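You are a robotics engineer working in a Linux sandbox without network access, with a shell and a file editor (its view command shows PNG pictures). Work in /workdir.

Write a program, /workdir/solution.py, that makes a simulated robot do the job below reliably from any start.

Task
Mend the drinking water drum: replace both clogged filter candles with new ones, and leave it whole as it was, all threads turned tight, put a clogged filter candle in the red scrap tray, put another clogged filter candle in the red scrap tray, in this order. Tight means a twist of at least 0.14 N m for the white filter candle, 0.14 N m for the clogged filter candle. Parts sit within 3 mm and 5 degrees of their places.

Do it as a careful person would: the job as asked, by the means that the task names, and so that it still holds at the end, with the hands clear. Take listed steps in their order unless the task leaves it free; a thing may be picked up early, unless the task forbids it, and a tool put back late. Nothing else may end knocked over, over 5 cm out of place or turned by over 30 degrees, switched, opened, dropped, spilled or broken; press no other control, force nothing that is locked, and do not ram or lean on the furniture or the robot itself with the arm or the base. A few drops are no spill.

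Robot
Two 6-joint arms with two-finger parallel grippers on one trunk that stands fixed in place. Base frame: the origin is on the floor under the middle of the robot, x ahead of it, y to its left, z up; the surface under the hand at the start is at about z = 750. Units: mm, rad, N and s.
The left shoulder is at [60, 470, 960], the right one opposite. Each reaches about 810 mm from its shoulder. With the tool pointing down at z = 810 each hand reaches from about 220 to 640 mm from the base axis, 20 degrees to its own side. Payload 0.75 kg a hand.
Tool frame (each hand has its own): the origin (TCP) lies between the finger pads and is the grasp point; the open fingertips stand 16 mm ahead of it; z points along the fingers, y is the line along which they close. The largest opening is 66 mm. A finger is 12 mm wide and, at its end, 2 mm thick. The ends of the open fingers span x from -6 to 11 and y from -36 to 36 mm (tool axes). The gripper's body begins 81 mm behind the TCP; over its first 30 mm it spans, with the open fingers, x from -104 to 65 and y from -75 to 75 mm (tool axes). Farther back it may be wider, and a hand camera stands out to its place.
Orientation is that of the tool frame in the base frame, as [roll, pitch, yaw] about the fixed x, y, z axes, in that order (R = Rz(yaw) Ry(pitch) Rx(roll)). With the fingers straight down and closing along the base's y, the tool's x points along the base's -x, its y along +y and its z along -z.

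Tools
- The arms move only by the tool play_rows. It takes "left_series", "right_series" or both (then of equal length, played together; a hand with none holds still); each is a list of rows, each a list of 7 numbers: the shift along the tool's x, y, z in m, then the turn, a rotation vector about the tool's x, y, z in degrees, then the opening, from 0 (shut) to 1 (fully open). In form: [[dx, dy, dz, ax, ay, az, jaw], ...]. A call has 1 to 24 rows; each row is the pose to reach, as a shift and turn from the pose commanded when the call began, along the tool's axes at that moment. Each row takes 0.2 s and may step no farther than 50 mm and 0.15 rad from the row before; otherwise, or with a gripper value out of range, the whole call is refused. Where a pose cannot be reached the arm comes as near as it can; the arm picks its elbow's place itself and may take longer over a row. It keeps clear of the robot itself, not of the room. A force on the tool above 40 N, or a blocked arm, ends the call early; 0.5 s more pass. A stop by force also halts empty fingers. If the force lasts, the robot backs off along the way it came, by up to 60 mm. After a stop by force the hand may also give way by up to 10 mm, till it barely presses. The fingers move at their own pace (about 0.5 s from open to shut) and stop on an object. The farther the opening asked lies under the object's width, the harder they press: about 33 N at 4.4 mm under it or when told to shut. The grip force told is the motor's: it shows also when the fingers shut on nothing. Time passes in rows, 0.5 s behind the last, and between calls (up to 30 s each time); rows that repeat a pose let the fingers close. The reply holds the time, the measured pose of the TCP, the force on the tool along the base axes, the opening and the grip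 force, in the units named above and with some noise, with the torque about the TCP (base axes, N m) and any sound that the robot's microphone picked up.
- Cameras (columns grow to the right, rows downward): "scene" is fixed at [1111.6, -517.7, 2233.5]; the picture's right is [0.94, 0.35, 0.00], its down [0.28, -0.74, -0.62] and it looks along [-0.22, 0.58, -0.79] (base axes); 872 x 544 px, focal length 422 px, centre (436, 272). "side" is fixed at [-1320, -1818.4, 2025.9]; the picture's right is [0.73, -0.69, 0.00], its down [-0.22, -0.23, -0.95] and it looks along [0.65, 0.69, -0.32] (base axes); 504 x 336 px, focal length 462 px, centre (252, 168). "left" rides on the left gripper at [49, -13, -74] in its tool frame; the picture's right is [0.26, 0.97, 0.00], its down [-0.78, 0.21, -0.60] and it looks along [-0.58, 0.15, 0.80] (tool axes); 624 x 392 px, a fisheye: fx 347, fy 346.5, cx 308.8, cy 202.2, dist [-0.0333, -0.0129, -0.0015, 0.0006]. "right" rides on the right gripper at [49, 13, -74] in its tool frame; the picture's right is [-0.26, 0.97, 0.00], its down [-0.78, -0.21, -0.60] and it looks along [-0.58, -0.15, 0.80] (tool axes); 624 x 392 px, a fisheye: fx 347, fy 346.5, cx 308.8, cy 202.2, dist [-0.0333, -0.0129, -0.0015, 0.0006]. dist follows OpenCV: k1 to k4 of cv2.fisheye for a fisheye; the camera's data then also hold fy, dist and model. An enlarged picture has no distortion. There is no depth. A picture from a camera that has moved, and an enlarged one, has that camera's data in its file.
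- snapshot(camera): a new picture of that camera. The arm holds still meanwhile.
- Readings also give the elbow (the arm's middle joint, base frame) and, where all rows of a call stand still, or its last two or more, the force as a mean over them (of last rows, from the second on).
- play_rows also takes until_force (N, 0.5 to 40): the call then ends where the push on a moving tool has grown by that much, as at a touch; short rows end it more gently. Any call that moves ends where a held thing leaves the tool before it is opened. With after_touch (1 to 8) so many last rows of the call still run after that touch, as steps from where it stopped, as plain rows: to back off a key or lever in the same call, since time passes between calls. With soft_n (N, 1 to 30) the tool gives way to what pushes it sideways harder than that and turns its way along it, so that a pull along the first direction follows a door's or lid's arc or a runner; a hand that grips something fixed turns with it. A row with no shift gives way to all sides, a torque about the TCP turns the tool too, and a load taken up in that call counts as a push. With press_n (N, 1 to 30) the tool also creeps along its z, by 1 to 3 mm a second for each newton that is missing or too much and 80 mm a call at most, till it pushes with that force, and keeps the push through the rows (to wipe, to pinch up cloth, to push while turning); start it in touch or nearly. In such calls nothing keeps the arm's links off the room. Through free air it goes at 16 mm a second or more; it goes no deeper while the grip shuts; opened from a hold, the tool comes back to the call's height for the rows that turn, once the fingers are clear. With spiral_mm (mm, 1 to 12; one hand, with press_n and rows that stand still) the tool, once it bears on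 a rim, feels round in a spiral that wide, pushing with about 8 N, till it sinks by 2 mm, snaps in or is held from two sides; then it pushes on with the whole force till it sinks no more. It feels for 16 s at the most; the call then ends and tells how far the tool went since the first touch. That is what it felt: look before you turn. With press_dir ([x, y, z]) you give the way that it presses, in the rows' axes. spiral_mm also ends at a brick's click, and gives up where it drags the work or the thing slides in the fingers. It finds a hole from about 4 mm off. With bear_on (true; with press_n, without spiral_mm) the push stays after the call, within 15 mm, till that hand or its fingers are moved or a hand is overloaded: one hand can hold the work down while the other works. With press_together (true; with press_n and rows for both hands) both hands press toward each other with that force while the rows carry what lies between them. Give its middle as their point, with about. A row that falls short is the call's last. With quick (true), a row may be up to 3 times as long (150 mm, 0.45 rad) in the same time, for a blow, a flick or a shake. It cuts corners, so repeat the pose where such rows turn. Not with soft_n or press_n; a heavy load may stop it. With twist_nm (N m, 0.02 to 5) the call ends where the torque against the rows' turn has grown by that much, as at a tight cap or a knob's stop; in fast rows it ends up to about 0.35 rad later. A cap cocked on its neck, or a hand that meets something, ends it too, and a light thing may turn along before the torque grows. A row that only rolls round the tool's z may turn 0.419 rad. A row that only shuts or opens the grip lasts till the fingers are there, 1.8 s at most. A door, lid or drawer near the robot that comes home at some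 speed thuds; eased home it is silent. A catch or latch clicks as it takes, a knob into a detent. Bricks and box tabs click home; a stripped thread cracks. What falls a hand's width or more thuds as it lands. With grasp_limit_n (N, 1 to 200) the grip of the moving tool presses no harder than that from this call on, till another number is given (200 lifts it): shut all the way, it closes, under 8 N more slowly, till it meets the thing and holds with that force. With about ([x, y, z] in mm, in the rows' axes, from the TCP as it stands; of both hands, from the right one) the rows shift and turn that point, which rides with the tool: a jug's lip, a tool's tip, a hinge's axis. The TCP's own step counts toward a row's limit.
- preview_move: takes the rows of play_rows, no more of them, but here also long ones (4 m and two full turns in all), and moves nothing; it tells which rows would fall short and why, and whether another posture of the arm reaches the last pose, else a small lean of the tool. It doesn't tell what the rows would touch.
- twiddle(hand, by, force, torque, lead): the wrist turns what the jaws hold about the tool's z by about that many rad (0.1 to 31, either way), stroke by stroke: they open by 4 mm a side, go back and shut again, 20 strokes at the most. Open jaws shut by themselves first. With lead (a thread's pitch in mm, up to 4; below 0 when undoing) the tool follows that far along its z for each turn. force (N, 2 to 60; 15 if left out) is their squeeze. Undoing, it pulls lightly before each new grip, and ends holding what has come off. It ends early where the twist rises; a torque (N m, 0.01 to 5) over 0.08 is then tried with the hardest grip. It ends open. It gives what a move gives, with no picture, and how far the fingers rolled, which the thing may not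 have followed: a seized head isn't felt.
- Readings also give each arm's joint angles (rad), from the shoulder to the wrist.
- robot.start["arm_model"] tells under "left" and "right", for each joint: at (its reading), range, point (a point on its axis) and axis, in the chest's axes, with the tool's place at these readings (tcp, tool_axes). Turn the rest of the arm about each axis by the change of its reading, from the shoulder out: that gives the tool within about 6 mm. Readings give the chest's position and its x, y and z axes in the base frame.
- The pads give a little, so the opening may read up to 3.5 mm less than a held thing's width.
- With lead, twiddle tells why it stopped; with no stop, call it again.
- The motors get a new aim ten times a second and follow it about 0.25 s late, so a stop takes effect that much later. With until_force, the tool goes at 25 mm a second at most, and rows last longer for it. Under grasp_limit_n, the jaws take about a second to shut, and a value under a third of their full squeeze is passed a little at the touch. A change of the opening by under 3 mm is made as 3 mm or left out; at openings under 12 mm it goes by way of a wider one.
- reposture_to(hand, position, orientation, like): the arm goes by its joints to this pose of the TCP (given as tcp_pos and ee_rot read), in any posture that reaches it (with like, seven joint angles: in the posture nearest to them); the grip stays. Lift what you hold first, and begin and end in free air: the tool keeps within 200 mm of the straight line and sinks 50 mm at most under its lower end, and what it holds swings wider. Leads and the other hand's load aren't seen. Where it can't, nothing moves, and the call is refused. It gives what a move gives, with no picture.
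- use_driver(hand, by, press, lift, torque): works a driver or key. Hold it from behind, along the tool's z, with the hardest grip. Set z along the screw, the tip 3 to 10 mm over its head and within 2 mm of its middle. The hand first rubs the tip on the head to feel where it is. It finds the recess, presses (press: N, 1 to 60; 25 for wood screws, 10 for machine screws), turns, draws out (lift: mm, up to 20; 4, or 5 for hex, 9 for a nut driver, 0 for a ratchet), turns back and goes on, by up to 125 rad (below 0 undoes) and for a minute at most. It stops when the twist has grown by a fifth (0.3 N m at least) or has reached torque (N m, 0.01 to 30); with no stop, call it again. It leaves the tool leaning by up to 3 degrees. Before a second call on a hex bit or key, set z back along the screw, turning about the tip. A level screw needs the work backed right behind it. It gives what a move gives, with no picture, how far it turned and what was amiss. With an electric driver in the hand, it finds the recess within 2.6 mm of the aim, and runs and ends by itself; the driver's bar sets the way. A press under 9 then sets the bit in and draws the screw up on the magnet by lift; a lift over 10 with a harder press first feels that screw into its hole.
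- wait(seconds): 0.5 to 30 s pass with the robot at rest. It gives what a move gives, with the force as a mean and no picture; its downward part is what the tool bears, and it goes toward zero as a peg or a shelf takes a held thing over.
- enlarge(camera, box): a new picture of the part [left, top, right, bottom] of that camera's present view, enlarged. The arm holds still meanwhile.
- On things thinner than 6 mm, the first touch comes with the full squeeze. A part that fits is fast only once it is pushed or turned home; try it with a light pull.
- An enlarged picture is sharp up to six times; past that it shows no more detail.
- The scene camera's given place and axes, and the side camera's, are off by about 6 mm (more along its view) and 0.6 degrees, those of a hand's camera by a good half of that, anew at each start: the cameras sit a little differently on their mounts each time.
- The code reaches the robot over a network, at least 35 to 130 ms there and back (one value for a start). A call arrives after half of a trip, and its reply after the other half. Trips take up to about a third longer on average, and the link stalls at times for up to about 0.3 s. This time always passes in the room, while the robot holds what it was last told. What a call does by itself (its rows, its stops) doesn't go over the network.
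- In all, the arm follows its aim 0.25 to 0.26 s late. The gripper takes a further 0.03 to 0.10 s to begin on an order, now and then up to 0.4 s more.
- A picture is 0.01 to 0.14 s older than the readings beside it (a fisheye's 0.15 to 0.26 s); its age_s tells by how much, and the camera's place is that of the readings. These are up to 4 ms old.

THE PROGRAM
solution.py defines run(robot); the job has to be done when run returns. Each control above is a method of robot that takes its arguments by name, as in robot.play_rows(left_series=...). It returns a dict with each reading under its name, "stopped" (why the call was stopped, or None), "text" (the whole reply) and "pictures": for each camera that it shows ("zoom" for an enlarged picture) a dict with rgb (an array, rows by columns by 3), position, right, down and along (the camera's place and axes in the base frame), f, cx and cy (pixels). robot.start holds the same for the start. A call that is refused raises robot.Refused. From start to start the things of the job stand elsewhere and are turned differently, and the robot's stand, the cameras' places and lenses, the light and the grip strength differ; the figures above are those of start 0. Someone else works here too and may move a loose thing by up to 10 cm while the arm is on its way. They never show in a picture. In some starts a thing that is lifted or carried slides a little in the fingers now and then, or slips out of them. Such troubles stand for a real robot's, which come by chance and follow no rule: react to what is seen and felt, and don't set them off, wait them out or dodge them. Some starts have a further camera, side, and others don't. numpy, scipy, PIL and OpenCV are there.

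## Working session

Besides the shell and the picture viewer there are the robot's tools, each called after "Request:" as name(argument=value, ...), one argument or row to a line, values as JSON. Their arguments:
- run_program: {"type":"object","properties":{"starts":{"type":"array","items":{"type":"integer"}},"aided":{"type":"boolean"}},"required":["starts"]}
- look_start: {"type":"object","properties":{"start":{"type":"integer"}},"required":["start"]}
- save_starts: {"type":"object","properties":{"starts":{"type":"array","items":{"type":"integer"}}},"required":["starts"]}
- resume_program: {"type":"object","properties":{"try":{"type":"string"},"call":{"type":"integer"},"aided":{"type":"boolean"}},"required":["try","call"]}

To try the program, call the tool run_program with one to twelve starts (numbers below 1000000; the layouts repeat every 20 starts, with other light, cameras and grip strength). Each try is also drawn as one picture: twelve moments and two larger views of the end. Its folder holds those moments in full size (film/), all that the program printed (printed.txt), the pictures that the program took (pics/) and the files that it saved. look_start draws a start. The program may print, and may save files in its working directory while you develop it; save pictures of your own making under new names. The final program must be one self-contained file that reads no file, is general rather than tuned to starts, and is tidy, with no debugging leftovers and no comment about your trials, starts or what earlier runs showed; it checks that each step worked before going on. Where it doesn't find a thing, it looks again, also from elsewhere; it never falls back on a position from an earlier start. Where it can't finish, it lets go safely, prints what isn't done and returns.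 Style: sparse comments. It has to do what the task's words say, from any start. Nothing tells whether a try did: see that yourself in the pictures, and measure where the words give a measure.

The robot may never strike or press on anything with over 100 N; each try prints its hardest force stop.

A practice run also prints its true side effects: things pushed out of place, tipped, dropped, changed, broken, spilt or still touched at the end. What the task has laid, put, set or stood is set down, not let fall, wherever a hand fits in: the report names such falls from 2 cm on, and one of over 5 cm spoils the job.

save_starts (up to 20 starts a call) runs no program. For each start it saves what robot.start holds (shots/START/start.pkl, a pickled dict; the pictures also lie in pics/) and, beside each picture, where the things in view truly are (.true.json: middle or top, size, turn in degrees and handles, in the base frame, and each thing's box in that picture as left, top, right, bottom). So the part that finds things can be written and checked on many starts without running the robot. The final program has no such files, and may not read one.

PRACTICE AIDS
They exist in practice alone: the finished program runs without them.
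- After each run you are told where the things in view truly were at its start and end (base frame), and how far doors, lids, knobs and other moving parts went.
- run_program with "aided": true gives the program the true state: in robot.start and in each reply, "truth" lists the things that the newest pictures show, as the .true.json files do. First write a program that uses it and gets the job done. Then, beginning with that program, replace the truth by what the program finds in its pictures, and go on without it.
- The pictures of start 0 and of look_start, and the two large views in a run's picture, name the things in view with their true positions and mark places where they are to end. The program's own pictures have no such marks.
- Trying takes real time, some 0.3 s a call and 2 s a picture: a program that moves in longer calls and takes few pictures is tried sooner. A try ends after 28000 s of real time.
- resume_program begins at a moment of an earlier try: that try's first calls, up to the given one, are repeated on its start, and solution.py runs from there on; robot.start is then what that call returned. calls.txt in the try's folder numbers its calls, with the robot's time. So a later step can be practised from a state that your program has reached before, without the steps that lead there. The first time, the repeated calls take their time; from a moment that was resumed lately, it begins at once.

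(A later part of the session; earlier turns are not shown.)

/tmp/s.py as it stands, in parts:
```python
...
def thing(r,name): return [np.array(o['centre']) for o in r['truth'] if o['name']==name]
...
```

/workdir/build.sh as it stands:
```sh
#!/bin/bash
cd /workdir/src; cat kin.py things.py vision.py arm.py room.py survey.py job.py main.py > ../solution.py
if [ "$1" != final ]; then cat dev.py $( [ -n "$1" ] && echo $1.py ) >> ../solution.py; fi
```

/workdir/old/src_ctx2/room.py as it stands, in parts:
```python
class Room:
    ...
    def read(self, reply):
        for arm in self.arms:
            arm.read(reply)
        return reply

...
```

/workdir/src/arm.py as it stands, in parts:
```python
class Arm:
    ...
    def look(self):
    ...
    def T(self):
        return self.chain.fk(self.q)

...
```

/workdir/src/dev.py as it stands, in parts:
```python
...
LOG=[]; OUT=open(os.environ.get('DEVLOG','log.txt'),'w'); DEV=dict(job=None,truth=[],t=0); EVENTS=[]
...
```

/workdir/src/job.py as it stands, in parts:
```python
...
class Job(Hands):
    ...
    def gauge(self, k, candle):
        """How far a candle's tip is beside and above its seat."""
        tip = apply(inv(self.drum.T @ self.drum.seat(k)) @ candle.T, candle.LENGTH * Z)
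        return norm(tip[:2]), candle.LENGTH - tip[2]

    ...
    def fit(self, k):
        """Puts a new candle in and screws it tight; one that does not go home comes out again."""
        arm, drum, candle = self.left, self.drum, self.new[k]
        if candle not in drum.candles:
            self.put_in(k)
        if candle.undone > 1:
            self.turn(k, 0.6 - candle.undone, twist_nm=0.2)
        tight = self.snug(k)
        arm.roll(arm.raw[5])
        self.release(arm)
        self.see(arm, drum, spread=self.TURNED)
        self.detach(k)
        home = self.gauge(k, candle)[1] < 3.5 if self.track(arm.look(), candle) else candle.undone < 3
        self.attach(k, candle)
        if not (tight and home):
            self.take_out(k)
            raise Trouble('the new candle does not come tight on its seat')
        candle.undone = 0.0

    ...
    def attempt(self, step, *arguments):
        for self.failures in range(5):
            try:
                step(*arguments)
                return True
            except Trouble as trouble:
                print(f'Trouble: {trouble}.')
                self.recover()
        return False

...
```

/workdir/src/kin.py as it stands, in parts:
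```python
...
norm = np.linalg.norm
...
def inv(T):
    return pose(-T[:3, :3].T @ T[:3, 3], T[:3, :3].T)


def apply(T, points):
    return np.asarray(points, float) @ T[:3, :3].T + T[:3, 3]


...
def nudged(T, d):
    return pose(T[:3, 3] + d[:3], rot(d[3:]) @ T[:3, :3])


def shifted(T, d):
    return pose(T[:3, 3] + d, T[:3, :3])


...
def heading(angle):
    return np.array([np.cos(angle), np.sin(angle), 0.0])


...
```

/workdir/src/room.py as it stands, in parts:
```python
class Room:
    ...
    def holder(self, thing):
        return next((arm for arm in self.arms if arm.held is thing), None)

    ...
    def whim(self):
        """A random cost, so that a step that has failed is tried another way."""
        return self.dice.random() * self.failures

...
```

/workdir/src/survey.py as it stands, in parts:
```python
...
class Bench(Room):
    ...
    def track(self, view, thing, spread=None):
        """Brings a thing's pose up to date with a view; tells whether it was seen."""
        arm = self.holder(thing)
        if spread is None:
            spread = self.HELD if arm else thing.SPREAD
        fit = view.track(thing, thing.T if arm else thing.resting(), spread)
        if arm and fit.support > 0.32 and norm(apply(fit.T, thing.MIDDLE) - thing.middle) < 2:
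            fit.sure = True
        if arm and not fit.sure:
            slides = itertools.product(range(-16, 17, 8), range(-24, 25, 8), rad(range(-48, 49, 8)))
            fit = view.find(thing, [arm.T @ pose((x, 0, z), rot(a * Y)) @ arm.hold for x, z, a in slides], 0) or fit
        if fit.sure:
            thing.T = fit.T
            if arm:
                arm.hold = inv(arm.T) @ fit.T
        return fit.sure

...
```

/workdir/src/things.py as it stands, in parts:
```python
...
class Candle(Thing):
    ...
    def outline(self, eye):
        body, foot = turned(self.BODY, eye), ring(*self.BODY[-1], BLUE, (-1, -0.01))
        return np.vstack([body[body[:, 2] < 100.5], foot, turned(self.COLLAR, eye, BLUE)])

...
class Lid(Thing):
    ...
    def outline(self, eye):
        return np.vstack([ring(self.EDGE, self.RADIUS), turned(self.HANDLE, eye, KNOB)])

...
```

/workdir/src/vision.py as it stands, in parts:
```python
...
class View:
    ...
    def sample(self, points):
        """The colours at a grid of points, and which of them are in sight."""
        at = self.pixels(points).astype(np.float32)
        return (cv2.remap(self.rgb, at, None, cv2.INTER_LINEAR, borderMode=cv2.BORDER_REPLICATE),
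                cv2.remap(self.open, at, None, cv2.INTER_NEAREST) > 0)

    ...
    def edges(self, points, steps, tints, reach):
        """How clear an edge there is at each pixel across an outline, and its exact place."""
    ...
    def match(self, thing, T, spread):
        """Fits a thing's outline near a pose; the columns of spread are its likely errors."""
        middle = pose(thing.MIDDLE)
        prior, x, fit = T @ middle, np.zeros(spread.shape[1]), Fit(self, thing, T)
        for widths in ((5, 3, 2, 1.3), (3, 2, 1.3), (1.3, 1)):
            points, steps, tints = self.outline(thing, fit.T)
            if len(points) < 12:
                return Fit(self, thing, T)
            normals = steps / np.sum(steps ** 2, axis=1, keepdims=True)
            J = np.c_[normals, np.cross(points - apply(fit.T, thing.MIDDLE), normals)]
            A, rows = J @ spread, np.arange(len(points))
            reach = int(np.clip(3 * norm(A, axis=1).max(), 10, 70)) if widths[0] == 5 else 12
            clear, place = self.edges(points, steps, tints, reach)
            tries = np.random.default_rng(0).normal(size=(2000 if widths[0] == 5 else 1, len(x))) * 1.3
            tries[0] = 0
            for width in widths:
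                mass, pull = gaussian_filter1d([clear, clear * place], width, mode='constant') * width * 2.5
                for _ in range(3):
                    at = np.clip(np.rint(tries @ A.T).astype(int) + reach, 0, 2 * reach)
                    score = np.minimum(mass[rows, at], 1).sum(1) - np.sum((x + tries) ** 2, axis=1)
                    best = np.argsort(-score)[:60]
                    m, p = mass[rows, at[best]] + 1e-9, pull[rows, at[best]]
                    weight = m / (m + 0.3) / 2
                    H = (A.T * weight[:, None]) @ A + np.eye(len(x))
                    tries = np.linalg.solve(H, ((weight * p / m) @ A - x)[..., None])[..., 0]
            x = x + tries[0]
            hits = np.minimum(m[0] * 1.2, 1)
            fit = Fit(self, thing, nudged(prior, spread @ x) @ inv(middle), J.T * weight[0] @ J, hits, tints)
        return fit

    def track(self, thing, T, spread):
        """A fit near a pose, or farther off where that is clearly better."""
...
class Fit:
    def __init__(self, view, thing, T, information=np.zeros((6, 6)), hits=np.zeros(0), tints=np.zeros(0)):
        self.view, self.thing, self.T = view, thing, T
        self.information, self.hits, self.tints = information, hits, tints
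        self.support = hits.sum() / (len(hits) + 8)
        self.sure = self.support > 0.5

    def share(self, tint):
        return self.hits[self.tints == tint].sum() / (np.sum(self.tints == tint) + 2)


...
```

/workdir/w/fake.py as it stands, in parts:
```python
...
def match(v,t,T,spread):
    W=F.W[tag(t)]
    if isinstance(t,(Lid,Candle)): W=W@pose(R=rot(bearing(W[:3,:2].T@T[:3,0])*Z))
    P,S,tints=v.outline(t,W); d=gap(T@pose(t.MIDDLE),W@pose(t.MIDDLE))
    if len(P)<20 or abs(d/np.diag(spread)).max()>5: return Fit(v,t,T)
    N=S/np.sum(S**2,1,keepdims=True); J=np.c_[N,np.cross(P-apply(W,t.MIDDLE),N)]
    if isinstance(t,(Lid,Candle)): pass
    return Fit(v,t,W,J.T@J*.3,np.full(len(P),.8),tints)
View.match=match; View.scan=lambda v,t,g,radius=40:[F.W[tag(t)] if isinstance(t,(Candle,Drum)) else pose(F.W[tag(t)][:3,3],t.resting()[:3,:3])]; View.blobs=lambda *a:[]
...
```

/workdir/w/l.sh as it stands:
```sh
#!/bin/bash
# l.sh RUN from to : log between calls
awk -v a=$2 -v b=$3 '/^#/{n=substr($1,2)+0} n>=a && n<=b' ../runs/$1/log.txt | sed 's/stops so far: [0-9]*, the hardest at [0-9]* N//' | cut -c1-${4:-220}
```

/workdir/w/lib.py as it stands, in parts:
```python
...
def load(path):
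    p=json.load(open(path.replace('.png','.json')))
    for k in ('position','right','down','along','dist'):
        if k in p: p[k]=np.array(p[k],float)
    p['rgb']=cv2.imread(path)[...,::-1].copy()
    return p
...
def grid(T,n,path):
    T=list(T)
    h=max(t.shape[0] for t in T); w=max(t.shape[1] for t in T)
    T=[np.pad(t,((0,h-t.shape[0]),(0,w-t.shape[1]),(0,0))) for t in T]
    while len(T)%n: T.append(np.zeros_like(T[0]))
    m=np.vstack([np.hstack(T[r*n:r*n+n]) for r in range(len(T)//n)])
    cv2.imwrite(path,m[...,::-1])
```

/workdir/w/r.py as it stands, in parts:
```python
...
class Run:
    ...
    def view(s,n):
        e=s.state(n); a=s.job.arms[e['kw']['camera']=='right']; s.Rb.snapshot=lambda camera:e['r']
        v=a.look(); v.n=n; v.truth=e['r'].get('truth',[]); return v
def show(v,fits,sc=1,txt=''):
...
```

```bash
cd /workdir/w && cat r.py g.py | head -90; grep -n "SNAP" ../runs/021_start62/log.txt | grep "put_in" | cut -c1-60 | head -40
```

```text
# helpers for full runs (3-tuple logs)
import pickle,sys,os,glob,json,time
os.environ['DEVLOG']='/dev/null'
from lib import grid
src=''.join(open(f'/workdir/src/{f}.py').read() for f in 'kin things vision arm room survey job'.split()); exec(src)
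np.set_printoptions(precision=2,suppress=True,linewidth=200)
class Run:
    def __init__(s,name):
        s.name=name; s.start,s.LOG,s.EV=pickle.load(open(f'/workdir/runs/{name}/log.pkl','rb'))
        class Rb: start=s.start
        s.Rb=Rb; s.job=j=Job(Rb)
        s.T=dict(lid=j.lid,tray=j.tray,drum=j.drum,**{f'new{k}':j.new[k] for k in (0,1)},**{f'clogged{k}':j.clogged[k] for k in (0,1)})
    def state(s,n):
        "job as it was when call n was made"
        e=s.LOG[n-1]; j=s.job
        j.things=[s.T[k] for k in e['things']]
        for k,(T,lost) in e['things'].items(): s.T[k].T,s.T[k].lost=T.copy(),lost
        j.drum.candles=[c and s.T[c[0]] for c in e['sockets']]
        for c in e['sockets']:
            if c: s.T[c[0]].undone=c[1]
        for a in j.arms:
            st=e['arms'][a.side]; a.raw,a.slack,a.width,a.command,a.hold,a.jaw=st['raw'],st['slack'],st['width'],st['command'],st['hold'],st['jaw']; a.correct(st['error']); a.held=st['held'] and s.T[st['held']]
        return e
    def view(s,n):
        e=s.state(n); a=s.job.arms[e['kw']['camera']=='right']; s.Rb.snapshot=lambda camera:e['r']
        v=a.look(); v.n=n; v.truth=e['r'].get('truth',[]); return v
def show(v,fits,sc=1,txt=''):
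    im=v.lens['rgb'].copy(); im[v.open==0]=(im[v.open==0]*0.7+[0,0,50]).astype(np.uint8)
    im=cv2.resize(im,None,fx=sc,fy=sc,interpolation=cv2.INTER_CUBIC if sc>1 else cv2.INTER_AREA)
    for f in fits:
        P,S,t=v.outline(f.thing,f.T)
        if not len(P): continue
        cl,pl=v.edges(P,S,t,6); H=(cl*np.exp(-pl**2/2)).max(1)
        for u,h in zip(v.pixels(P),H): cv2.circle(im,tuple(np.rint(((u+.5)*sc-.5)*16).astype(int)),int(16*max(1.2,sc*.9)),(0,255,0) if h>.4 else (255,0,255),-1,cv2.LINE_AA,4)
    cv2.putText(im,f"{getattr(v,'n','')} "+' '.join(f'{f.support:.2f}' for f in fits)+txt,(5,18),0,0.55,(255,255,0),2); return im
import sys
from lib import *
d='../runs/'+sys.argv[1]
s,LOG=pickle.load(open(d+"/log.pkl","rb"))[:2]
sc=float(sys.argv[3]); want=[int(a) for a in sys.argv[4:]]
T=[]
for e in LOG:
    if e['r'].get('pictures') and (not want or e['n'] in want):
        for c,p in e['r']['pictures'].items():
            im=p['rgb']; k=sc*624/im.shape[1]
            im=cv2.resize(im,None,fx=k,fy=k,interpolation=cv2.INTER_AREA if k<1 else cv2.INTER_CUBIC); cv2.putText(im,f"{e['n']}{c[0]}",(5,18),0,0.6,(0,255,0),2); T.append(im)
grid(T,int(sys.argv[2]),'o.png')
330:#241 SNAP l fit.put_in drum[705,432,780]y-90t0 whit[435,
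335:#244 SNAP l put_in.see drum[705,432,780]y-90t0 whit[435,
413:#300 SNAP l fit.put_in drum[705,432,780]y-90t0 whit[435,
418:#303 SNAP l put_in.see drum[705,432,780]y-90t0 whit[435,
479:#348 SNAP l fit.put_in drum[705,432,780]y-90t0 whit[435,
484:#351 SNAP l put_in.see drum[705,432,780]y-90t0 whit[435,
547:#396 SNAP l fit.put_in drum[705,432,780]y-90t0 whit[435,
552:#399 SNAP l put_in.see drum[705,432,780]y-90t0 whit[435,
620:#448 SNAP l fit.put_in drum[705,432,780]y-90t0 whit[435,
626:#452 SNAP l put_in.see drum[705,432,780]y-90t0 whit[435,
631:#455 SNAP l put_in.see drum[705,432,780]y-90t0 whit[435,
636:#457 SNAP l put_in.see drum[705,432,780]y-90t0 whit[435,
980:#738 SNAP l fit.put_in drum[705,432,780]y-90t0 whit[450,
985:#741 SNAP l put_in.see drum[705,432,780]y-90t0 whit[536,
1054:#789 SNAP l fit.put_in drum[705,432,780]y-90t0 whit[444
1059:#792 SNAP l put_in.see drum[705,432,780]y-90t0 whit[530
1121:#838 SNAP l fit.put_in drum[705,432,780]y-90t0 whit[448
1126:#841 SNAP l put_in.see drum[705,432,780]y-90t0 whit[532
1194:#891 SNAP l fit.put_in drum[705,432,780]y-90t0 whit[446
1199:#894 SNAP l put_in.see drum[705,432,780]y-90t0 whit[531
1204:#897 SNAP l put_in.see drum[705,432,780]y-90t0 whit[529
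1214:#904 SNAP l put_in.see drum[705,432,780]y-90t0 whit[533
1223:#910 SNAP l put_in.see drum[705,432,780]y-90t0 whit[534
1233:#917 SNAP l put_in.see drum[705,432,780]y-90t0 whit[536
1238:#919 SNAP l put_in.see drum[705,432,780]y-90t0 whit[535
```

```bash
cd /workdir/w && cat > t50.py <<'EOF'
from r import *
name=sys.argv[1]; R=Run(name); T=[]
for n in map(int,sys.argv[2:]):
    v=R.view(n); fits=[]
    for e in R.EV:
        if e['n']==n and e['T'] is not None:
            f=Fit(v,R.T[e['tag']],e['T']); f.support=e['support']; fits.append(f)
    T.append(show(v,fits))
grid(T,3,'o.png')
EOF
python3 t50.py 021_start62 244 303 351 399 452 741 792 841 894
```

```text
(no output)
```

View /workdir/w/o.png

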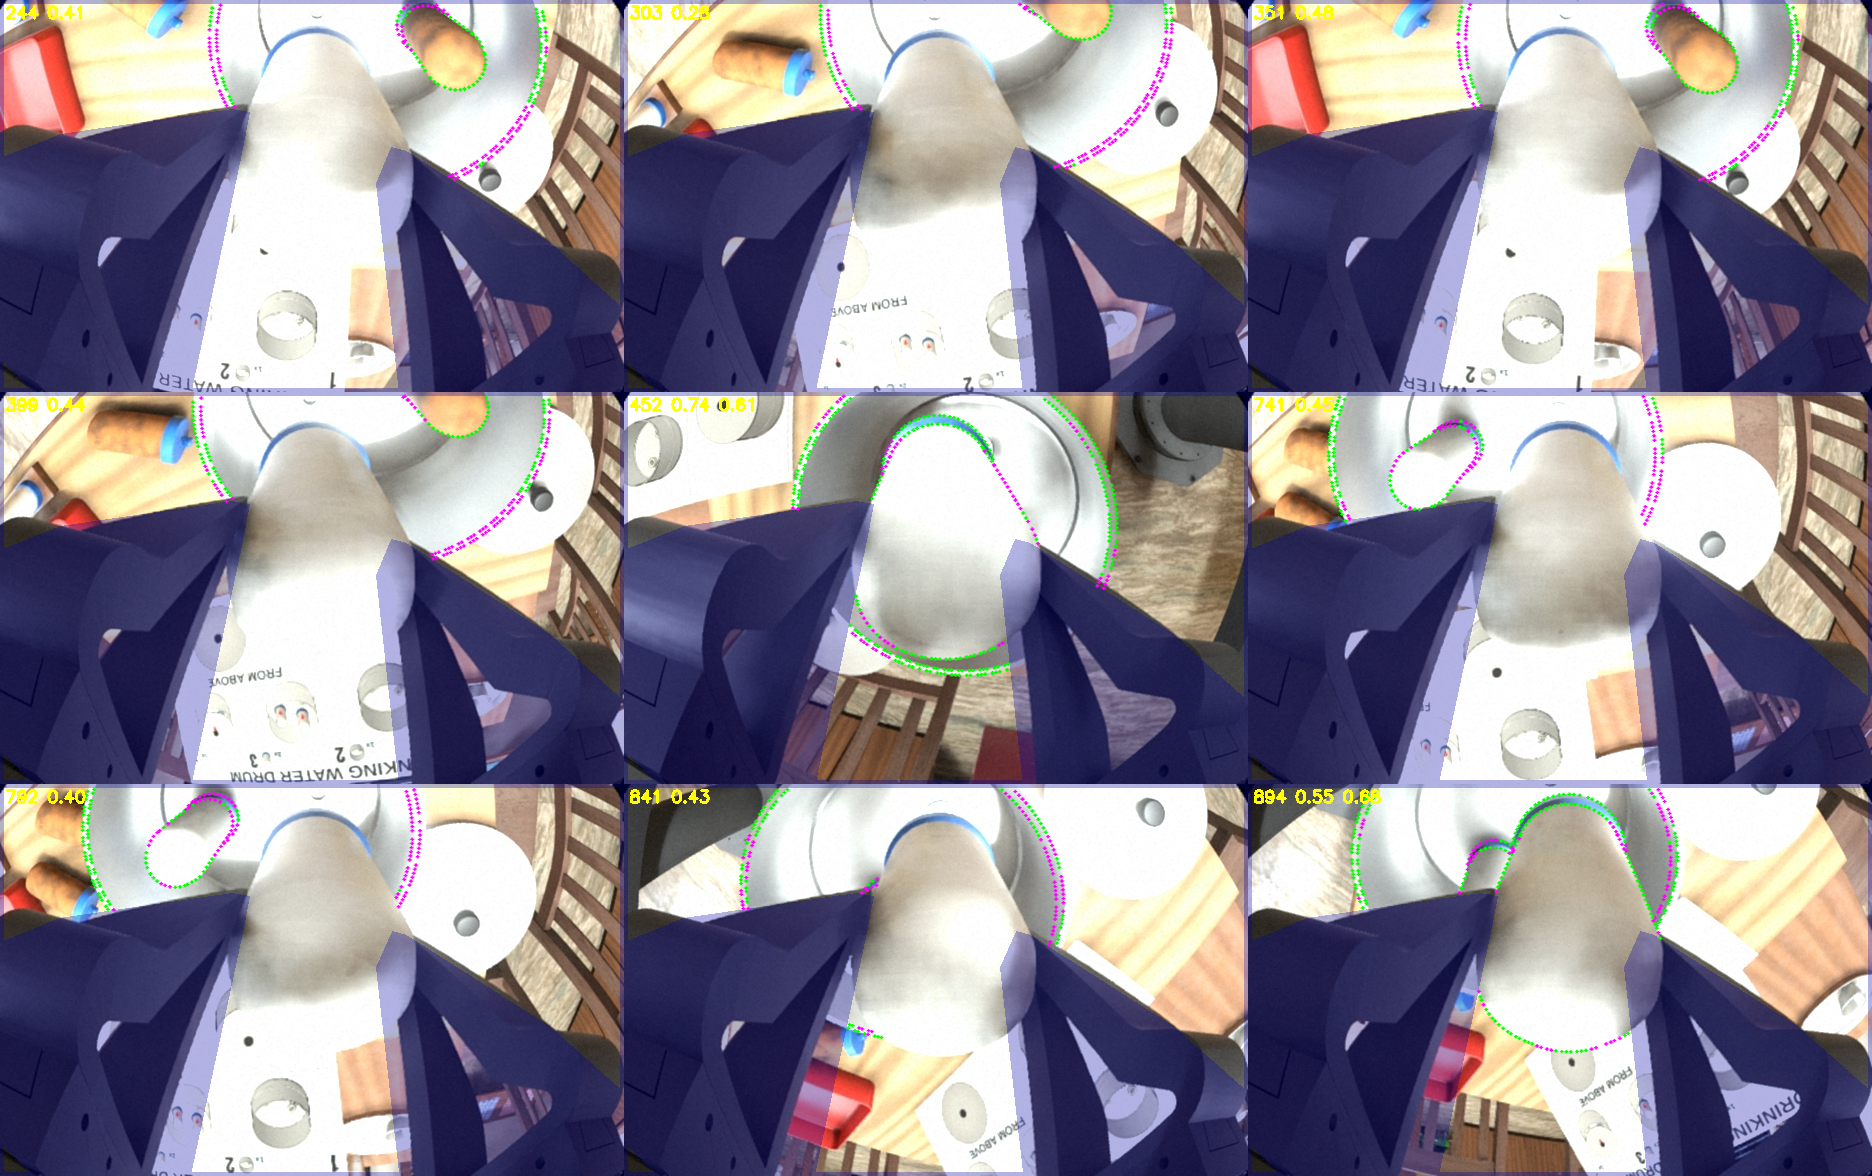

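```bash
cd /workdir/w && python3 t50.py 021_start70 163 183 && cp o.png o2.png && cat > t51.py <<'EOF'
from r import *
for name,ns in (('021_start62',(244,303,741)),('021_start70',(163,183))):
    R=Run(name)
    for n in ns:
        v=R.view(n); e=[e for e in R.EV if e['n']==n][0]
        P,S,t=v.outline(R.T[e['tag']],e['T']); cl,pl=v.edges(P,S,t,6); H=(cl*np.exp(-pl**2/2)).max(1)
        c,_=v.sample(P[:,None]+np.arange(-3,4)[:,None]*S[:,None])
        m=c.min(2).min(1)
        print(name,n,'max',v.lens['rgb'].reshape(-1,3).max(0),'missed min-level pct',np.percentile(m[H<.4],[10,25,50,75,90]).round(),'range',np.percentile(np.ptp(c,axis=1).max(1)[H<.4],[10,25,50,75,90]).round(),'hit',np.percentile(m[H>.4],[10,50,90]).round())
EOF
python3 t51.py; cd ..; grep -h "     track" runs/0{15,16,21}_start*/log.txt | python3 -c "
import sys,re,collections,numpy as np
D=collections.defaultdict(list)
for l in sys.stdin:
    w=l.split(); D[re.sub(r'\d','',w[1])].append(float(w[2].split('/')[0]))
for k,v in D.items(): print(k,len(v),np.percentile(v,[0,0.5,1,2,5,10,50]).round(2),(np.array(v)<=0.5).sum())
"
```

```text
021_start62 244 max [255 255 255] missed min-level pct [ 82. 205. 251. 253. 253.] range [ 1.  2.  4. 39. 99.] hit [ 83. 155. 203.]
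021_start62 303 max [255 255 255] missed min-level pct [209. 238. 253. 253. 254.] range [ 1.  1.  2. 12. 40.] hit [134. 165. 211.]
021_start62 741 max [255 255 255] missed min-level pct [ 99. 220. 246. 253. 254.] range [ 1.  2.  8. 32. 63.] hit [ 92. 177. 211.]
021_start70 163 max [255 255 255] missed min-level pct [ 30.  54. 158. 199. 226.] range [ 13.  18.  35.  56. 100.] hit [ 62. 118. 178.]
021_start70 183 max [255 255 255] missed min-level pct [ 25.  44.  67. 166. 211.] range [  6.  24.  39.  57. 131.] hit [ 21.  87. 180.]
lid 404 [0.38 0.65 0.67 0.68 0.73 0.75 0.81] 1
drum 1688 [0.28 0.49 0.54 0.6  0.64 0.68 0.8 ] 10
clogged 840 [0.62 0.65 0.67 0.69 0.73 0.76 0.83] 0
new 989 [0.29 0.43 0.45 0.51 0.54 0.59 0.73] 19
tray 70 [0.54 0.59 0.64 0.7  0.75 0.79 0.87] 0
```

View /workdir/w/o2.png

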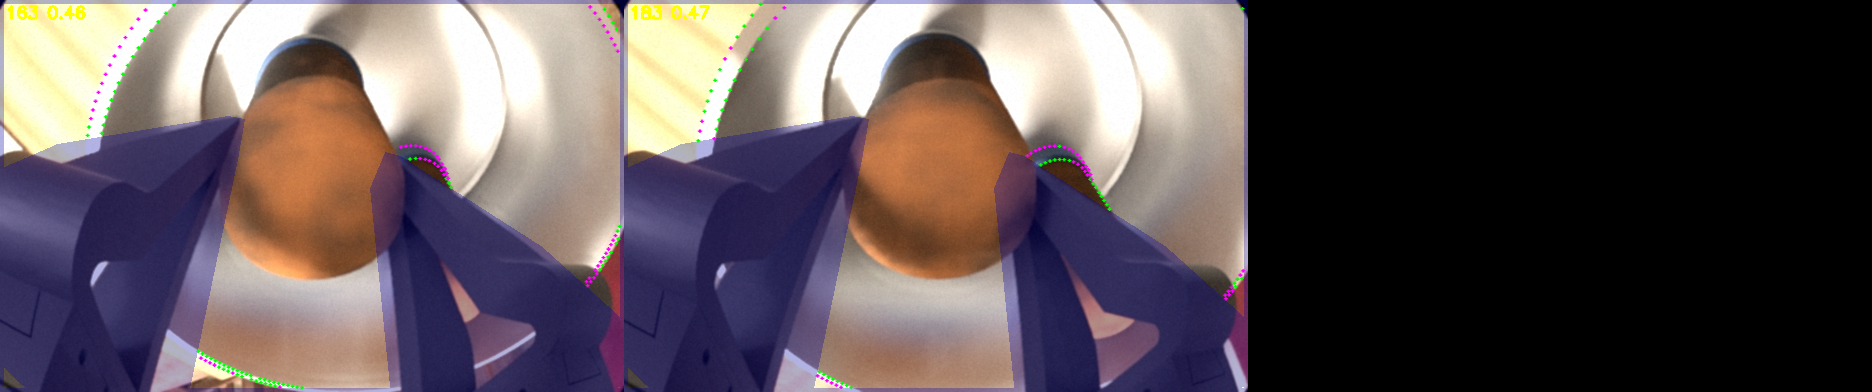

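```bash
cd /workdir/w && cat > t52.py <<'EOF'
from r import *
rng=np.random.default_rng(1); out=[]
def glare(v,t,f):
    P,S,_=v.outline(t,f.T)
    if len(P)<3: return 0
    c,_=v.sample(P[:,None]+np.array([-3,0,3])[:,None]*S[:,None]); return (c.min((1,2))>243).mean()
for name in sys.argv[2:]:
    R=Run(name); ev=[e for e in R.EV if e['kind']=='track' and e['tag'] in('drum','lid','tray') or e['kind']=='track']
    low=[e for e in ev if e['support']<0.56]; rest=[ev[i] for i in rng.choice(len(ev),22,replace=False)]
    for e in low+rest:
        v=R.view(e['n']); t=R.T[e['tag']]
        if R.job.holder(t): continue
        who='.'.join(R.LOG[e['n']-1]['who'][-3:-1])
        if any(e is x for x in low):
            f=Fit(v,t,e['T']); out.append(('pos',name,e['n'],e['tag'],who,e['support'],norm(apply(e['T'],t.MIDDLE)-apply(e['prior'],t.MIDDLE)),glare(v,t,f),0,0))
        if e['support']>0.4:
            for _ in range(3):
                d=rng.uniform(12,100); P=shifted(e['T'],d*heading(rng.uniform(0,6.3)))
                f=v.track(t,P,e['spread'])
                out.append(('neg',name,e['n'],e['tag'],who,f.support,norm(apply(f.T,t.MIDDLE)-apply(P,t.MIDDLE)),glare(v,t,f),norm(apply(f.T,t.MIDDLE)-apply(e['T'],t.MIDDLE)),d))
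    del R
pickle.dump(out,open(sys.argv[1],'wb'))
EOF
(timeout 560 python3 t52.py a.pkl 021_start6{0,1,2,3,4,5} 016_start4{0,1,3} & timeout 560 python3 t52.py b.pkl 021_start6{6,7,8,9} 021_start7{0,1} 016_start4{4,6,7}; wait); python3 - <<'EOF'
import pickle,numpy as np
o=pickle.load(open('/workdir/w/a.pkl','rb'))+pickle.load(open('/workdir/w/b.pkl','rb'))
for r in o:
    if r[0]=='pos': print(*[round(x,2) if isinstance(x,float) else x for x in r[1:8]])
neg=[r for r in o if r[0]=='neg' and r[8]>6]
print(len(neg),'wrong fits of',sum(r[0]=='neg' for r in o))
for r in sorted(neg,key=lambda r:-r[5])[:25]: print(*[round(float(x),2) if isinstance(x,float) else x for x in r[1:]])
EOF
```

```text
021_start60 569 new1 logged.fit 0.55 0.2 0.11
021_start60 569 new1 logged.fit 0.55 0.2 0.11
021_start62 78 drum seek.look_at 0.56 1.01 0.1
021_start62 244 drum put_in.see 0.41 2.81 0.3
021_start62 303 drum put_in.see 0.28 1.15 0.48
021_start62 351 drum put_in.see 0.48 1.53 0.21
021_start62 375 drum seek.look_at 0.51 4.11 0.09
021_start62 399 drum put_in.see 0.44 2.51 0.29
021_start62 569 new0 logged.fit 0.52 0.36 0.13
021_start62 741 drum put_in.see 0.45 1.85 0.29
021_start62 768 drum seek.look_at 0.55 1.49 0.03
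021_start62 792 drum put_in.see 0.4 5.66 0.23
021_start62 817 drum seek.look_at 0.55 0.93 0.19
021_start62 841 drum put_in.see 0.43 8.05 0.0
021_start62 868 drum seek.look_at 0.53 0.58 0.17
021_start62 894 drum put_in.see 0.55 6.54 0.03
021_start62 1053 drum seek.look_at 0.54 0.22 0.16
021_start62 1056 drum close_on.see 0.52 0.76 0.2
021_start62 1069 new0 close_drum.fit 0.29 3.06 0.28
021_start65 362 new0 logged.fit 0.48 2.32 0.0
016_start41 346 new0 logged.fit 0.54675865 0.22 0.05
016_start43 70 drum seek.look_at 0.54316306 1.0 0.15
016_start43 459 drum put_in.see 0.50558424 2.26 0.22
021_start66 357 new0 logged.fit 0.54 0.45 0.09
021_start70 163 drum logged.take_out 0.46 2.39 0.01
021_start70 183 drum logged.take_out 0.47 2.95 0.0
021_start70 206 drum logged.take_out 0.53 2.62 0.0
021_start70 706 new1 logged.fit 0.52 0.82 0.1
021_start70 709 drum seek.look_at 0.52 0.55 0.08
021_start70 206 drum logged.take_out 0.53 2.62 0.0
021_start70 163 drum logged.take_out 0.46 2.39 0.01
021_start70 183 drum logged.take_out 0.47 2.95 0.0
016_start47 577 lid close_on.see 0.384393 18.8 0.0
554 wrong fits of 792
021_start60 569 new1 logged.fit 0.74 17.86 0.0 99.97 96.63
016_start44 614 new1 logged.fit 0.69 38.92 0.02 98.47 68.53
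021_start65 184 new0 close_on.see 0.68 14.78 0.0 103.0 91.71
021_start63 342 drum loosen.see 0.61 18.89 0.0 25.6 39.13
021_start71 508 drum put_in.see 0.6 29.54 0.0 6.18 32.49
021_start63 561 drum fit.see 0.56 39.53 0.0 6.64 45.95
016_start47 638 tray seek.look_at 0.55 25.76 0.0 41.11 54.31
016_start46 609 lid close_on.see 0.55 44.94 0.05 9.02 50.32
021_start62 1077 lid close_on.see 0.53 26.63 0.05 9.35 34.0
021_start71 727 clogged0 lay.see 0.52 9.32 0.0 87.17 95.63
016_start46 339 drum close_on.see 0.51 39.93 0.0 7.04 46.92
016_start44 521 drum put_in.see 0.51 37.42 0.0 14.04 44.5
016_start44 112 drum close_on.see 0.5 29.75 0.0 7.42 37.1
021_start61 601 tray seek.look_at 0.5 11.89 0.0 53.59 54.98
021_start63 342 drum loosen.see 0.5 15.99 0.0 21.94 34.94
021_start70 751 tray seek.look_at 0.49 32.89 0.0 67.58 75.1
016_start40 488 drum put_in.see 0.48 36.36 0.0 12.68 47.29
021_start66 524 drum put_in.see 0.48 39.11 0.0 10.7 45.01
021_start63 615 tray seek.look_at 0.48 42.14 0.0 45.47 62.48
016_start40 488 drum put_in.see 0.47 19.96 0.0 17.51 32.85
016_start44 646 tray seek.look_at 0.46 11.44 0.0 44.86 46.38
021_start69 188 new0 close_on.see 0.46 29.5 0.0 22.48 35.92
021_start65 220 drum put_in.see 0.46 32.2 0.0 26.63 58.11
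016_start44 521 drum put_in.see 0.45 23.25 0.0 23.43 40.05
016_start44 521 drum put_in.see 0.45 31.0 0.0 22.72 40.03
```

```bash
cd /workdir/w && python3 - <<'EOF'
import pickle,numpy as np
o=pickle.load(open('/workdir/w/a.pkl','rb'))+pickle.load(open('/workdir/w/b.pkl','rb'))
neg=[r for r in o if r[0]=='neg' and r[8]>6]
near=[r for r in neg if r[6]<6]
print(len(near),'wrong fits that stayed within 6 mm; support pct',np.percentile([r[5] for r in near],[50,90,99,100]).round(2))
for r in sorted(near,key=lambda r:-r[5])[:10]: print(*[round(float(x),2) if not isinstance(x,(str,int)) else x for x in r[1:]])
print('with glare discount'); 
for r in sorted(near,key=lambda r:-r[5]/(1-r[7]))[:6]: print(round(float(r[5]/(1-r[7])),2),*[round(float(x),2) if not isinstance(x,(str,int)) else x for x in r[1:]])
EOF
./l.sh 021_start62 1040 1080 200 | grep -v "^#.*move\|^#.*go l"
```

```text
216 wrong fits that stayed within 6 mm; support pct [0.06 0.16 0.32 0.37]
016_start43 607 clogged1 close_on.see 0.37 5.63 0.0 49.04 54.31
021_start65 184 new0 close_on.see 0.34 1.84 0.0 94.81 93.11
021_start70 432 drum loosen.see 0.33 4.93 0.13 93.44 90.12
021_start70 786 clogged0 close_on.see 0.29 4.13 0.0 42.32 40.98
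021_start61 219 drum put_in.see 0.26 0.62 0.0 99.04 98.96
021_start71 182 new0 close_on.see 0.23 2.84 0.0 39.65 37.13
021_start61 185 new0 close_on.see 0.23 3.86 0.0 76.7 79.65
021_start64 83 drum loosen.see 0.23 5.7 0.01 40.85 35.31
021_start70 754 clogged1 close_on.see 0.19 3.73 0.0 58.88 60.73
016_start44 191 new0 close_on.see 0.19 1.27 0.0 89.9 90.05
with glare discount
0.37 021_start70 432 drum loosen.see 0.33 4.93 0.13 93.44 90.12
0.37 016_start43 607 clogged1 close_on.see 0.37 5.63 0.0 49.04 54.31
0.34 021_start65 184 new0 close_on.see 0.34 1.84 0.0 94.81 93.11
0.34 021_start62 569 new0 logged.fit 0.18 3.51 0.45 73.97 72.3
0.29 021_start70 786 clogged0 close_on.see 0.29 4.13 0.0 42.32 40.98
0.26 021_start61 219 drum put_in.see 0.26 0.62 0.0 99.04 98.96
#1040 t1857.0 snug.roll l 1 [530.0, 293.3, 888.9] q [ 0.38  0.57  1.31 -0.07  1.24  1.51] F [-2.0, -0.4, 18.9] tw -0.52 w 45.7
#1041 t1857.8 snug.roll l 1 [530.0, 293.3, 888.9] q [ 0.38  0.57  1.31 -0.07  1.24  1.51] F [-1.9, 0.0, 18.7] tw -0.51 w 45.7
     snug True undone 0.02
#1042 t1858.6 fit.roll l 1 [530.0, 293.3, 888.9] q [ 0.38  0.57  1.31 -0.07  1.24  1.51] F [-6.5, 3.5, 17.7] tw -0.09 w 45.7
#1043 t1859.5 release.press l 2 [529.8, 293.1, 889.3] q [ 0.38  0.57  1.31 -0.06  1.24  1.51] F [-3.4, 1.2, -0.1] tw -0.05 w 45.7
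#1044 t1860.7 release.grip l 2 [530.4, 293.0, 889.4] q [ 0.38  0.57  1.31 -0.06  1.24  1.51] F [-2.4, -0.5, -2.2] tw -0.08 w 57.8
#1046 SNAP l fit.see drum[705,432,780]y-90t0 whit[529,294,849]y34t0 whit[526,194,849]y149t0 clog[541,-47,783]y-57t92 clog[471,28,784]y141t92 DRUM[527,244,838]y-92t0 filt[845,44,892]y-90t0
     track drum 0.73/277 [522.4 240.8 838.4] tilt 0.2 yaw 88.1 err [-4.6 -3.2  0.4] moved [0.9 1.8 0.4] 
#1047 SNAP l logged.fit drum[705,432,780]y-90t0 whit[529,294,849]y34t0 whit[526,194,849]y149t0 clog[541,-47,783]y-57t92 clog[471,28,784]y141t92 DRUM[527,244,838]y-92t0 filt[845,44,892]y-90t0
     track new1 0.68/99 [524.1 290.9 849.6] tilt 0.1 err [-4.9 -3.1  0.6] moved [0.  0.1 0.3] 
     gauge [0.3 0.3]
== close_drum [] try 0 t1863.1
     plan [ 0.46  0.41  0.92 -0.    1.81 -0.26] [ 478.  263. 1083.] [ 0.01 -0.   -1.  ]
#1050 SNAP l seek.look_at drum[705,432,780]y-90t0 whit[529,294,849]y34t0 whit[526,194,849]y149t0 clog[541,-47,783]y-57t92 clog[471,28,784]y141t92 DRUM[527,244,838]y-92t0
     find drum None
     plan [0.36 0.35 1.03 0.28 1.57 1.54] [ 501.  249. 1089.] [ 0.08 -0.32 -0.94]
#1053 SNAP l seek.look_at drum[705,432,780]y-90t0 whit[529,294,849]y34t0 whit[526,194,849]y149t0 clog[541,-47,783]y-57t92 clog[471,28,784]y141t92 DRUM[527,244,838]y-92t0
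     find drum 0.54/311 [522.6 239.8 838.1] tilt 0.4 yaw 86.8 err [-4.4 -4.2  0.1]
     track drum 0.54/310 [522.5 239.7 838.2] tilt 0.2 yaw 86.9 err [-4.5 -4.3  0.2] moved [ 0.1 -0.   0.2] 
     plan [ 0.55  0.55  1.08 -0.    1.41  3.02] [520. 190. 890.] [ 0. -0. -1.]
#1054 t1886.4 close_on.grip l 2 [508.5, 250.9, 1088.1] q [0.36 0.36 1.01 0.23 1.56 1.49] F [9.4, -3.6, 3.5] tw 0.05 w 65.7
#1056 SNAP l close_on.see drum[705,432,780]y-90t0 whit[529,294,849]y34t0 whit[526,194,849]y149t0 clog[541,-47,783]y-57t92 clog[471,28,784]y141t92 DRUM[527,244,838]y-92t0 filt[845,44,892]y-90t0
     track drum 0.52/332 [522.  240.1 838. ] tilt 0.3 yaw 87.0 err [-5.  -3.9  0. ] moved [-0.7  0.4  0. ] 
#1058 SNAP l close_on.see drum[705,432,780]y-90t0 whit[529,294,849]y34t0 whit[526,194,849]y149t0 clog[541,-47,783]y-57t92 clog[471,28,784]y141t92 DRUM[527,244,838]y-92t0 filt[845,44,892]y-90t0
     track drum 0.65/304 [520.7 240.1 837.9] tilt 0.2 yaw 88.2 err [-6.3 -3.9 -0.1] moved [-1.2  0.1 -0.1] 
#1060 t1895.9 close_on.grip l 2 [524.3, 192.7, 888.3] q [ 0.56  0.73  1.04 -0.06  1.37  2.99] F [7.5, -6.1, 9.9] tw 0.1 w 46.1
#1061 t1896.9 snug.press l 2 [524.4, 192.8, 888.1] q [ 0.56  0.73  1.04 -0.06  1.37  2.99] F [-11.7, 7.3, 16.7] tw 0.08 w 46.1
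#1062 t1897.6 snug.roll l 1 [524.4, 192.8, 888.0] q [ 0.56  0.73  1.04 -0.06  1.37  2.98] F [-4.0, 0.6, 19.7] tw -0.49 w 46.1
#1063 t1898.4 snug.roll l 1 [524.5, 192.8, 888.0] q [ 0.56  0.73  1.04 -0.06  1.37  2.98] F [-2.7, 0.6, 20.0] tw -0.48 w 46.1
     snug True undone 0.45
#1064 t1899.2 fit.roll l 1 [524.5, 192.8, 887.9] q [ 0.56  0.73  1.04 -0.06  1.37  2.98] F [1.7, -3.1, 23.0] tw -0.14 w 46.1
#1065 t1900.1 release.press l 2 [524.3, 192.7, 888.3] q [ 0.56  0.72  1.04 -0.06  1.36  2.98] F [-10.9, 4.0, -1.9] tw -0.09 w 46.1
#1066 t1901.3 release.grip l 2 [525.3, 194.0, 888.3] q [ 0.56  0.72  1.04 -0.06  1.36  2.98] F [-2.2, 1.8, 0.2] tw -0.07 w 57.1
#1068 SNAP l fit.see drum[705,432,780]y-90t0 whit[529,295,849]y34t0 whit[526,195,849]y149t0 clog[541,-47,783]y-57t92 clog[471,28,784]y141t92 DRUM[528,245,838]y-92t0 filt[845,44,892]y-90t0
     track drum 0.60/340 [521.2 239.7 838.3] tilt 0.1 yaw 87.3 err [-6.8 -5.3  0.3] moved [ 0.8 -0.5  0.3] 
#1069 SNAP l close_drum.fit drum[705,432,780]y-90t0 whit[529,295,849]y34t0 whit[526,195,849]y149t0 clog[541,-47,783]y-57t92 clog[471,28,784]y141t92 DRUM[528,245,838]y-92t0 filt[845,44,892]y-90t0
     track new0 0.29/103 [518.3 189.5 852.4] tilt 2.0 err [-7.7 -5.5  3.4] moved [-0.7 -0.2  3. ] UNSURE
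     plan [ 0.07  0.62  1.41  0.    0.55 -0.  ] [516. 240. 954.] [ 0.53 -0.05 -0.85]
#1070 t1905.7 close_on.grip l 2 [525.4, 193.6, 961.2] q [ 0.56  0.69  0.85 -0.07  1.58  2.98] F [-6.6, 4.5, -8.6] tw -0.01 w 66.1
#1074 SNAP l close_on.see drum[705,432,780]y-90t0 whit[529,295,849]y34t0 whit[526,195,849]y149t0 clog[541,-47,783]y-57t92 clog[471,28,784]y141t92 DRUM[528,245,838]y-92t0 filt[845,44,892]y-90t0 chai[73
     track lid 0.88/149 [700.8 427.1 780.6] tilt 0.4 err [-4.2 -4.9  0.6] moved [-0.2 -0.6  0.4] 
#1077 SNAP l close_on.see drum[705,432,780]y-90t0 whit[529,295,849]y34t0 whit[526,195,849]y149t0 clog[541,-47,783]y-57t92 clog[471,28,784]y141t92 DRUM[528,245,838]y-92t0 chai[730,551,459]y-4t0 filt[84
     track lid 0.86/167 [700.9 428.  780.6] tilt 0.3 err [-4.1 -4.   0.6] moved [0.  0.8 0.4] 
```

```bash
cd /workdir && python3 - <<'EOF'
def edit(p,*pairs):
    s=open('src/'+p).read()
    for a,b in pairs:
        assert s.count(a)==1,(p,a,s.count(a)); s=s.replace(a,b)
    open('src/'+p,'w').write(s)
edit('vision.py',
 ("""            hits = np.minimum(m[0] * 1.2, 1)
            fit = Fit(self, thing, nudged(prior, spread @ x) @ inv(middle), J.T * weight[0] @ J, hits, tints)
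""","""            glare = self.sample(points[:, None] + [[-3], [0], [3]] * steps[:, None])[0].min((1, 2)) > 243
            marks = np.c_[np.minimum(m[0] * 1.2, 1), 1 - 0.6 * glare, tints]
            fit = Fit(self, thing, nudged(prior, spread @ x) @ inv(middle), J.T * weight[0] @ J, marks)
"""),
 ("""    def __init__(self, view, thing, T, information=np.zeros((6, 6)), hits=np.zeros(0), tints=np.zeros(0)):
        self.view, self.thing, self.T = view, thing, T
        self.information, self.hits, self.tints = information, hits, tints
        self.support = hits.sum() / (len(hits) + 8)
""","""    \"\"\"A thing's pose in a view, with marks for its outline's points: the edge found, the edge due, the tint.\"\"\"

    def __init__(self, view, thing, T, information=np.zeros((6, 6)), marks=np.zeros((0, 3))):
        self.view, self.thing, self.T, self.information = view, thing, T, information
        self.hits, self.due, self.tints = marks.T
        self.support = self.hits.sum() / (self.due.sum() + 8)
"""),
 ("(np.sum(self.tints == tint) + 2)","(self.due[self.tints == tint].sum() + 2)"))
edit('survey.py',
 ("""        if arm and fit.support > 0.32 and norm(apply(fit.T, thing.MIDDLE) - thing.middle) < 2:
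            fit.sure = True
""","""        # A fit that only bears out the known place needs less support.
        support, shift = (0.32, 2) if arm else (0.37, 6)
        fit.sure |= fit.support > support and norm(apply(fit.T, thing.MIDDLE) - thing.middle) < shift
"""))
edit('room.py',("return self.dice.random() * self.failures","return self.dice.random() * min(self.failures, 4)"))
edit('job.py',
 ("""        home = self.gauge(k, candle)[1] < 3.5 if self.track(arm.look(), candle) else candle.undone < 3
""","""        seen = arm.look().track(candle, candle.T, candle.SPREAD)
        candle.T = seen.T
        home = self.gauge(k, candle)[1] < 3.5 if seen.sure else candle.undone < 3
"""),
 ("for self.failures in range(5):","for self.failures in range(7):"))
EOF
sed -i 's/return Fit(v,t,W,J.T@J\*.3,np.full(len(P),.8),tints)/return Fit(v,t,W,J.T@J*.3,np.c_[np.full(len(P),.8),np.ones(len(P)),tints])/' w/fake.py
cd w && cat > t53.py <<'EOF'
from r import *
import glob
for f in sorted(glob.glob('/workdir/runs/0[12][1-6]_start*/pics')):
    ps=sorted(glob.glob(f+'/*_left.png'))
    if len(ps)<80: continue
    g=[(cv2.imread(p).min(2)>243).mean() for p in ps[20::12]]; m=[cv2.imread(p).mean() for p in ps[20::12]]
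    print(f.split('/')[-2],round(float(np.mean(g)),3),round(float(np.mean(m))),end=' | ')
EOF
python3 t53.py
```

```text
013_start10 0.068 116 | 014_start20 0.05 118 | 014_start21 0.0 104 | 014_start26 0.032 116 | 014_start30 0.022 108 | 014_start31 0.016 101 | 014_start32 0.0 103 | 015_start27 0.023 110 | 015_start31 0.004 104 | 015_start33 0.026 108 | 015_start34 0.033 113 | 015_start37 0.003 98 | 016_start25 0.001 105 | 016_start40 0.042 113 | 016_start46 0.016 107 | 016_start47 0.002 99 | 016_start50 0.057 125 | 016_start59 0.032 110 | 021_start60 0.026 106 | 021_start62 0.165 143 | 021_start64 0.055 119 | 021_start65 0.019 108 | 021_start66 0.038 114 | 021_start67 0.026 98 | 021_start68 0.002 102 | 021_start70 0.062 130 | 021_start71 0.02 110 | 
```

```bash
cd /workdir; ls; ls src; cat build.sh; wc -l src/*.py; ls runs
```

```text
build.sh
old
pics
runs
shots
solution.py
src
start0
w
arm.py
dev.py
job.py
kin.py
m10.py
m7.py
m8.py
m9.py
main.py
room.py
survey.py
things.py
vision.py
#!/bin/bash
cd /workdir/src; cat kin.py things.py vision.py arm.py room.py survey.py job.py main.py > ../solution.py
if [ "$1" != final ]; then cat dev.py $( [ -n "$1" ] && echo $1.py ) >> ../solution.py; fi
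  225 src/arm.py
   81 src/dev.py
  549 src/job.py
  131 src/kin.py
   17 src/m10.py
  104 src/m7.py
   21 src/m8.py
   12 src/m9.py
   21 src/main.py
  125 src/room.py
  171 src/survey.py
  244 src/things.py
  183 src/vision.py
 1884 total
002_start6
003_start0
004_start2
004_start8
005_start2
005_start8
006_start8
007_start8
008_start8
009_start6
010_start8
011_start2
011_start8
012_start0
012_start1
012_start10
012_start11
012_start12
012_start19
012_start2
012_start4
012_start5
012_start7
012_start8
012_start9
013_start0
013_start1
013_start10
013_start19
013_start2
013_start8
014_start20
014_start21
014_start22
014_start25
014_start26
014_start27
014_start30
014_start31
014_start32
014_start39
015_start22
015_start23
015_start25
015_start27
015_start31
015_start33
015_start34
015_start35
015_start36
015_start37
015_start38
015_start39
016_start22
016_start25
016_start40
016_start41
016_start43
016_start44
016_start46
016_start47
016_start48
016_start49
016_start50
016_start59
017_start0
017_start1
017_start10
017_start11
017_start12
017_start19
017_start2
017_start5
017_start6
017_start7
018_start0
018_start1
018_start10
018_start11
018_start12
018_start19
018_start2
018_start5
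018_start6
018_start7
019_start0
019_start1
019_start11
019_start12
019_start19
019_start6
020_start0
020_start1
020_start11
020_start12
020_start19
020_start2
020_start6
020_start7
021_start60
021_start61
021_start62
021_start63
021_start64
021_start65
021_start66
021_start67
021_start68
021_start69
021_start70
021_start71
```

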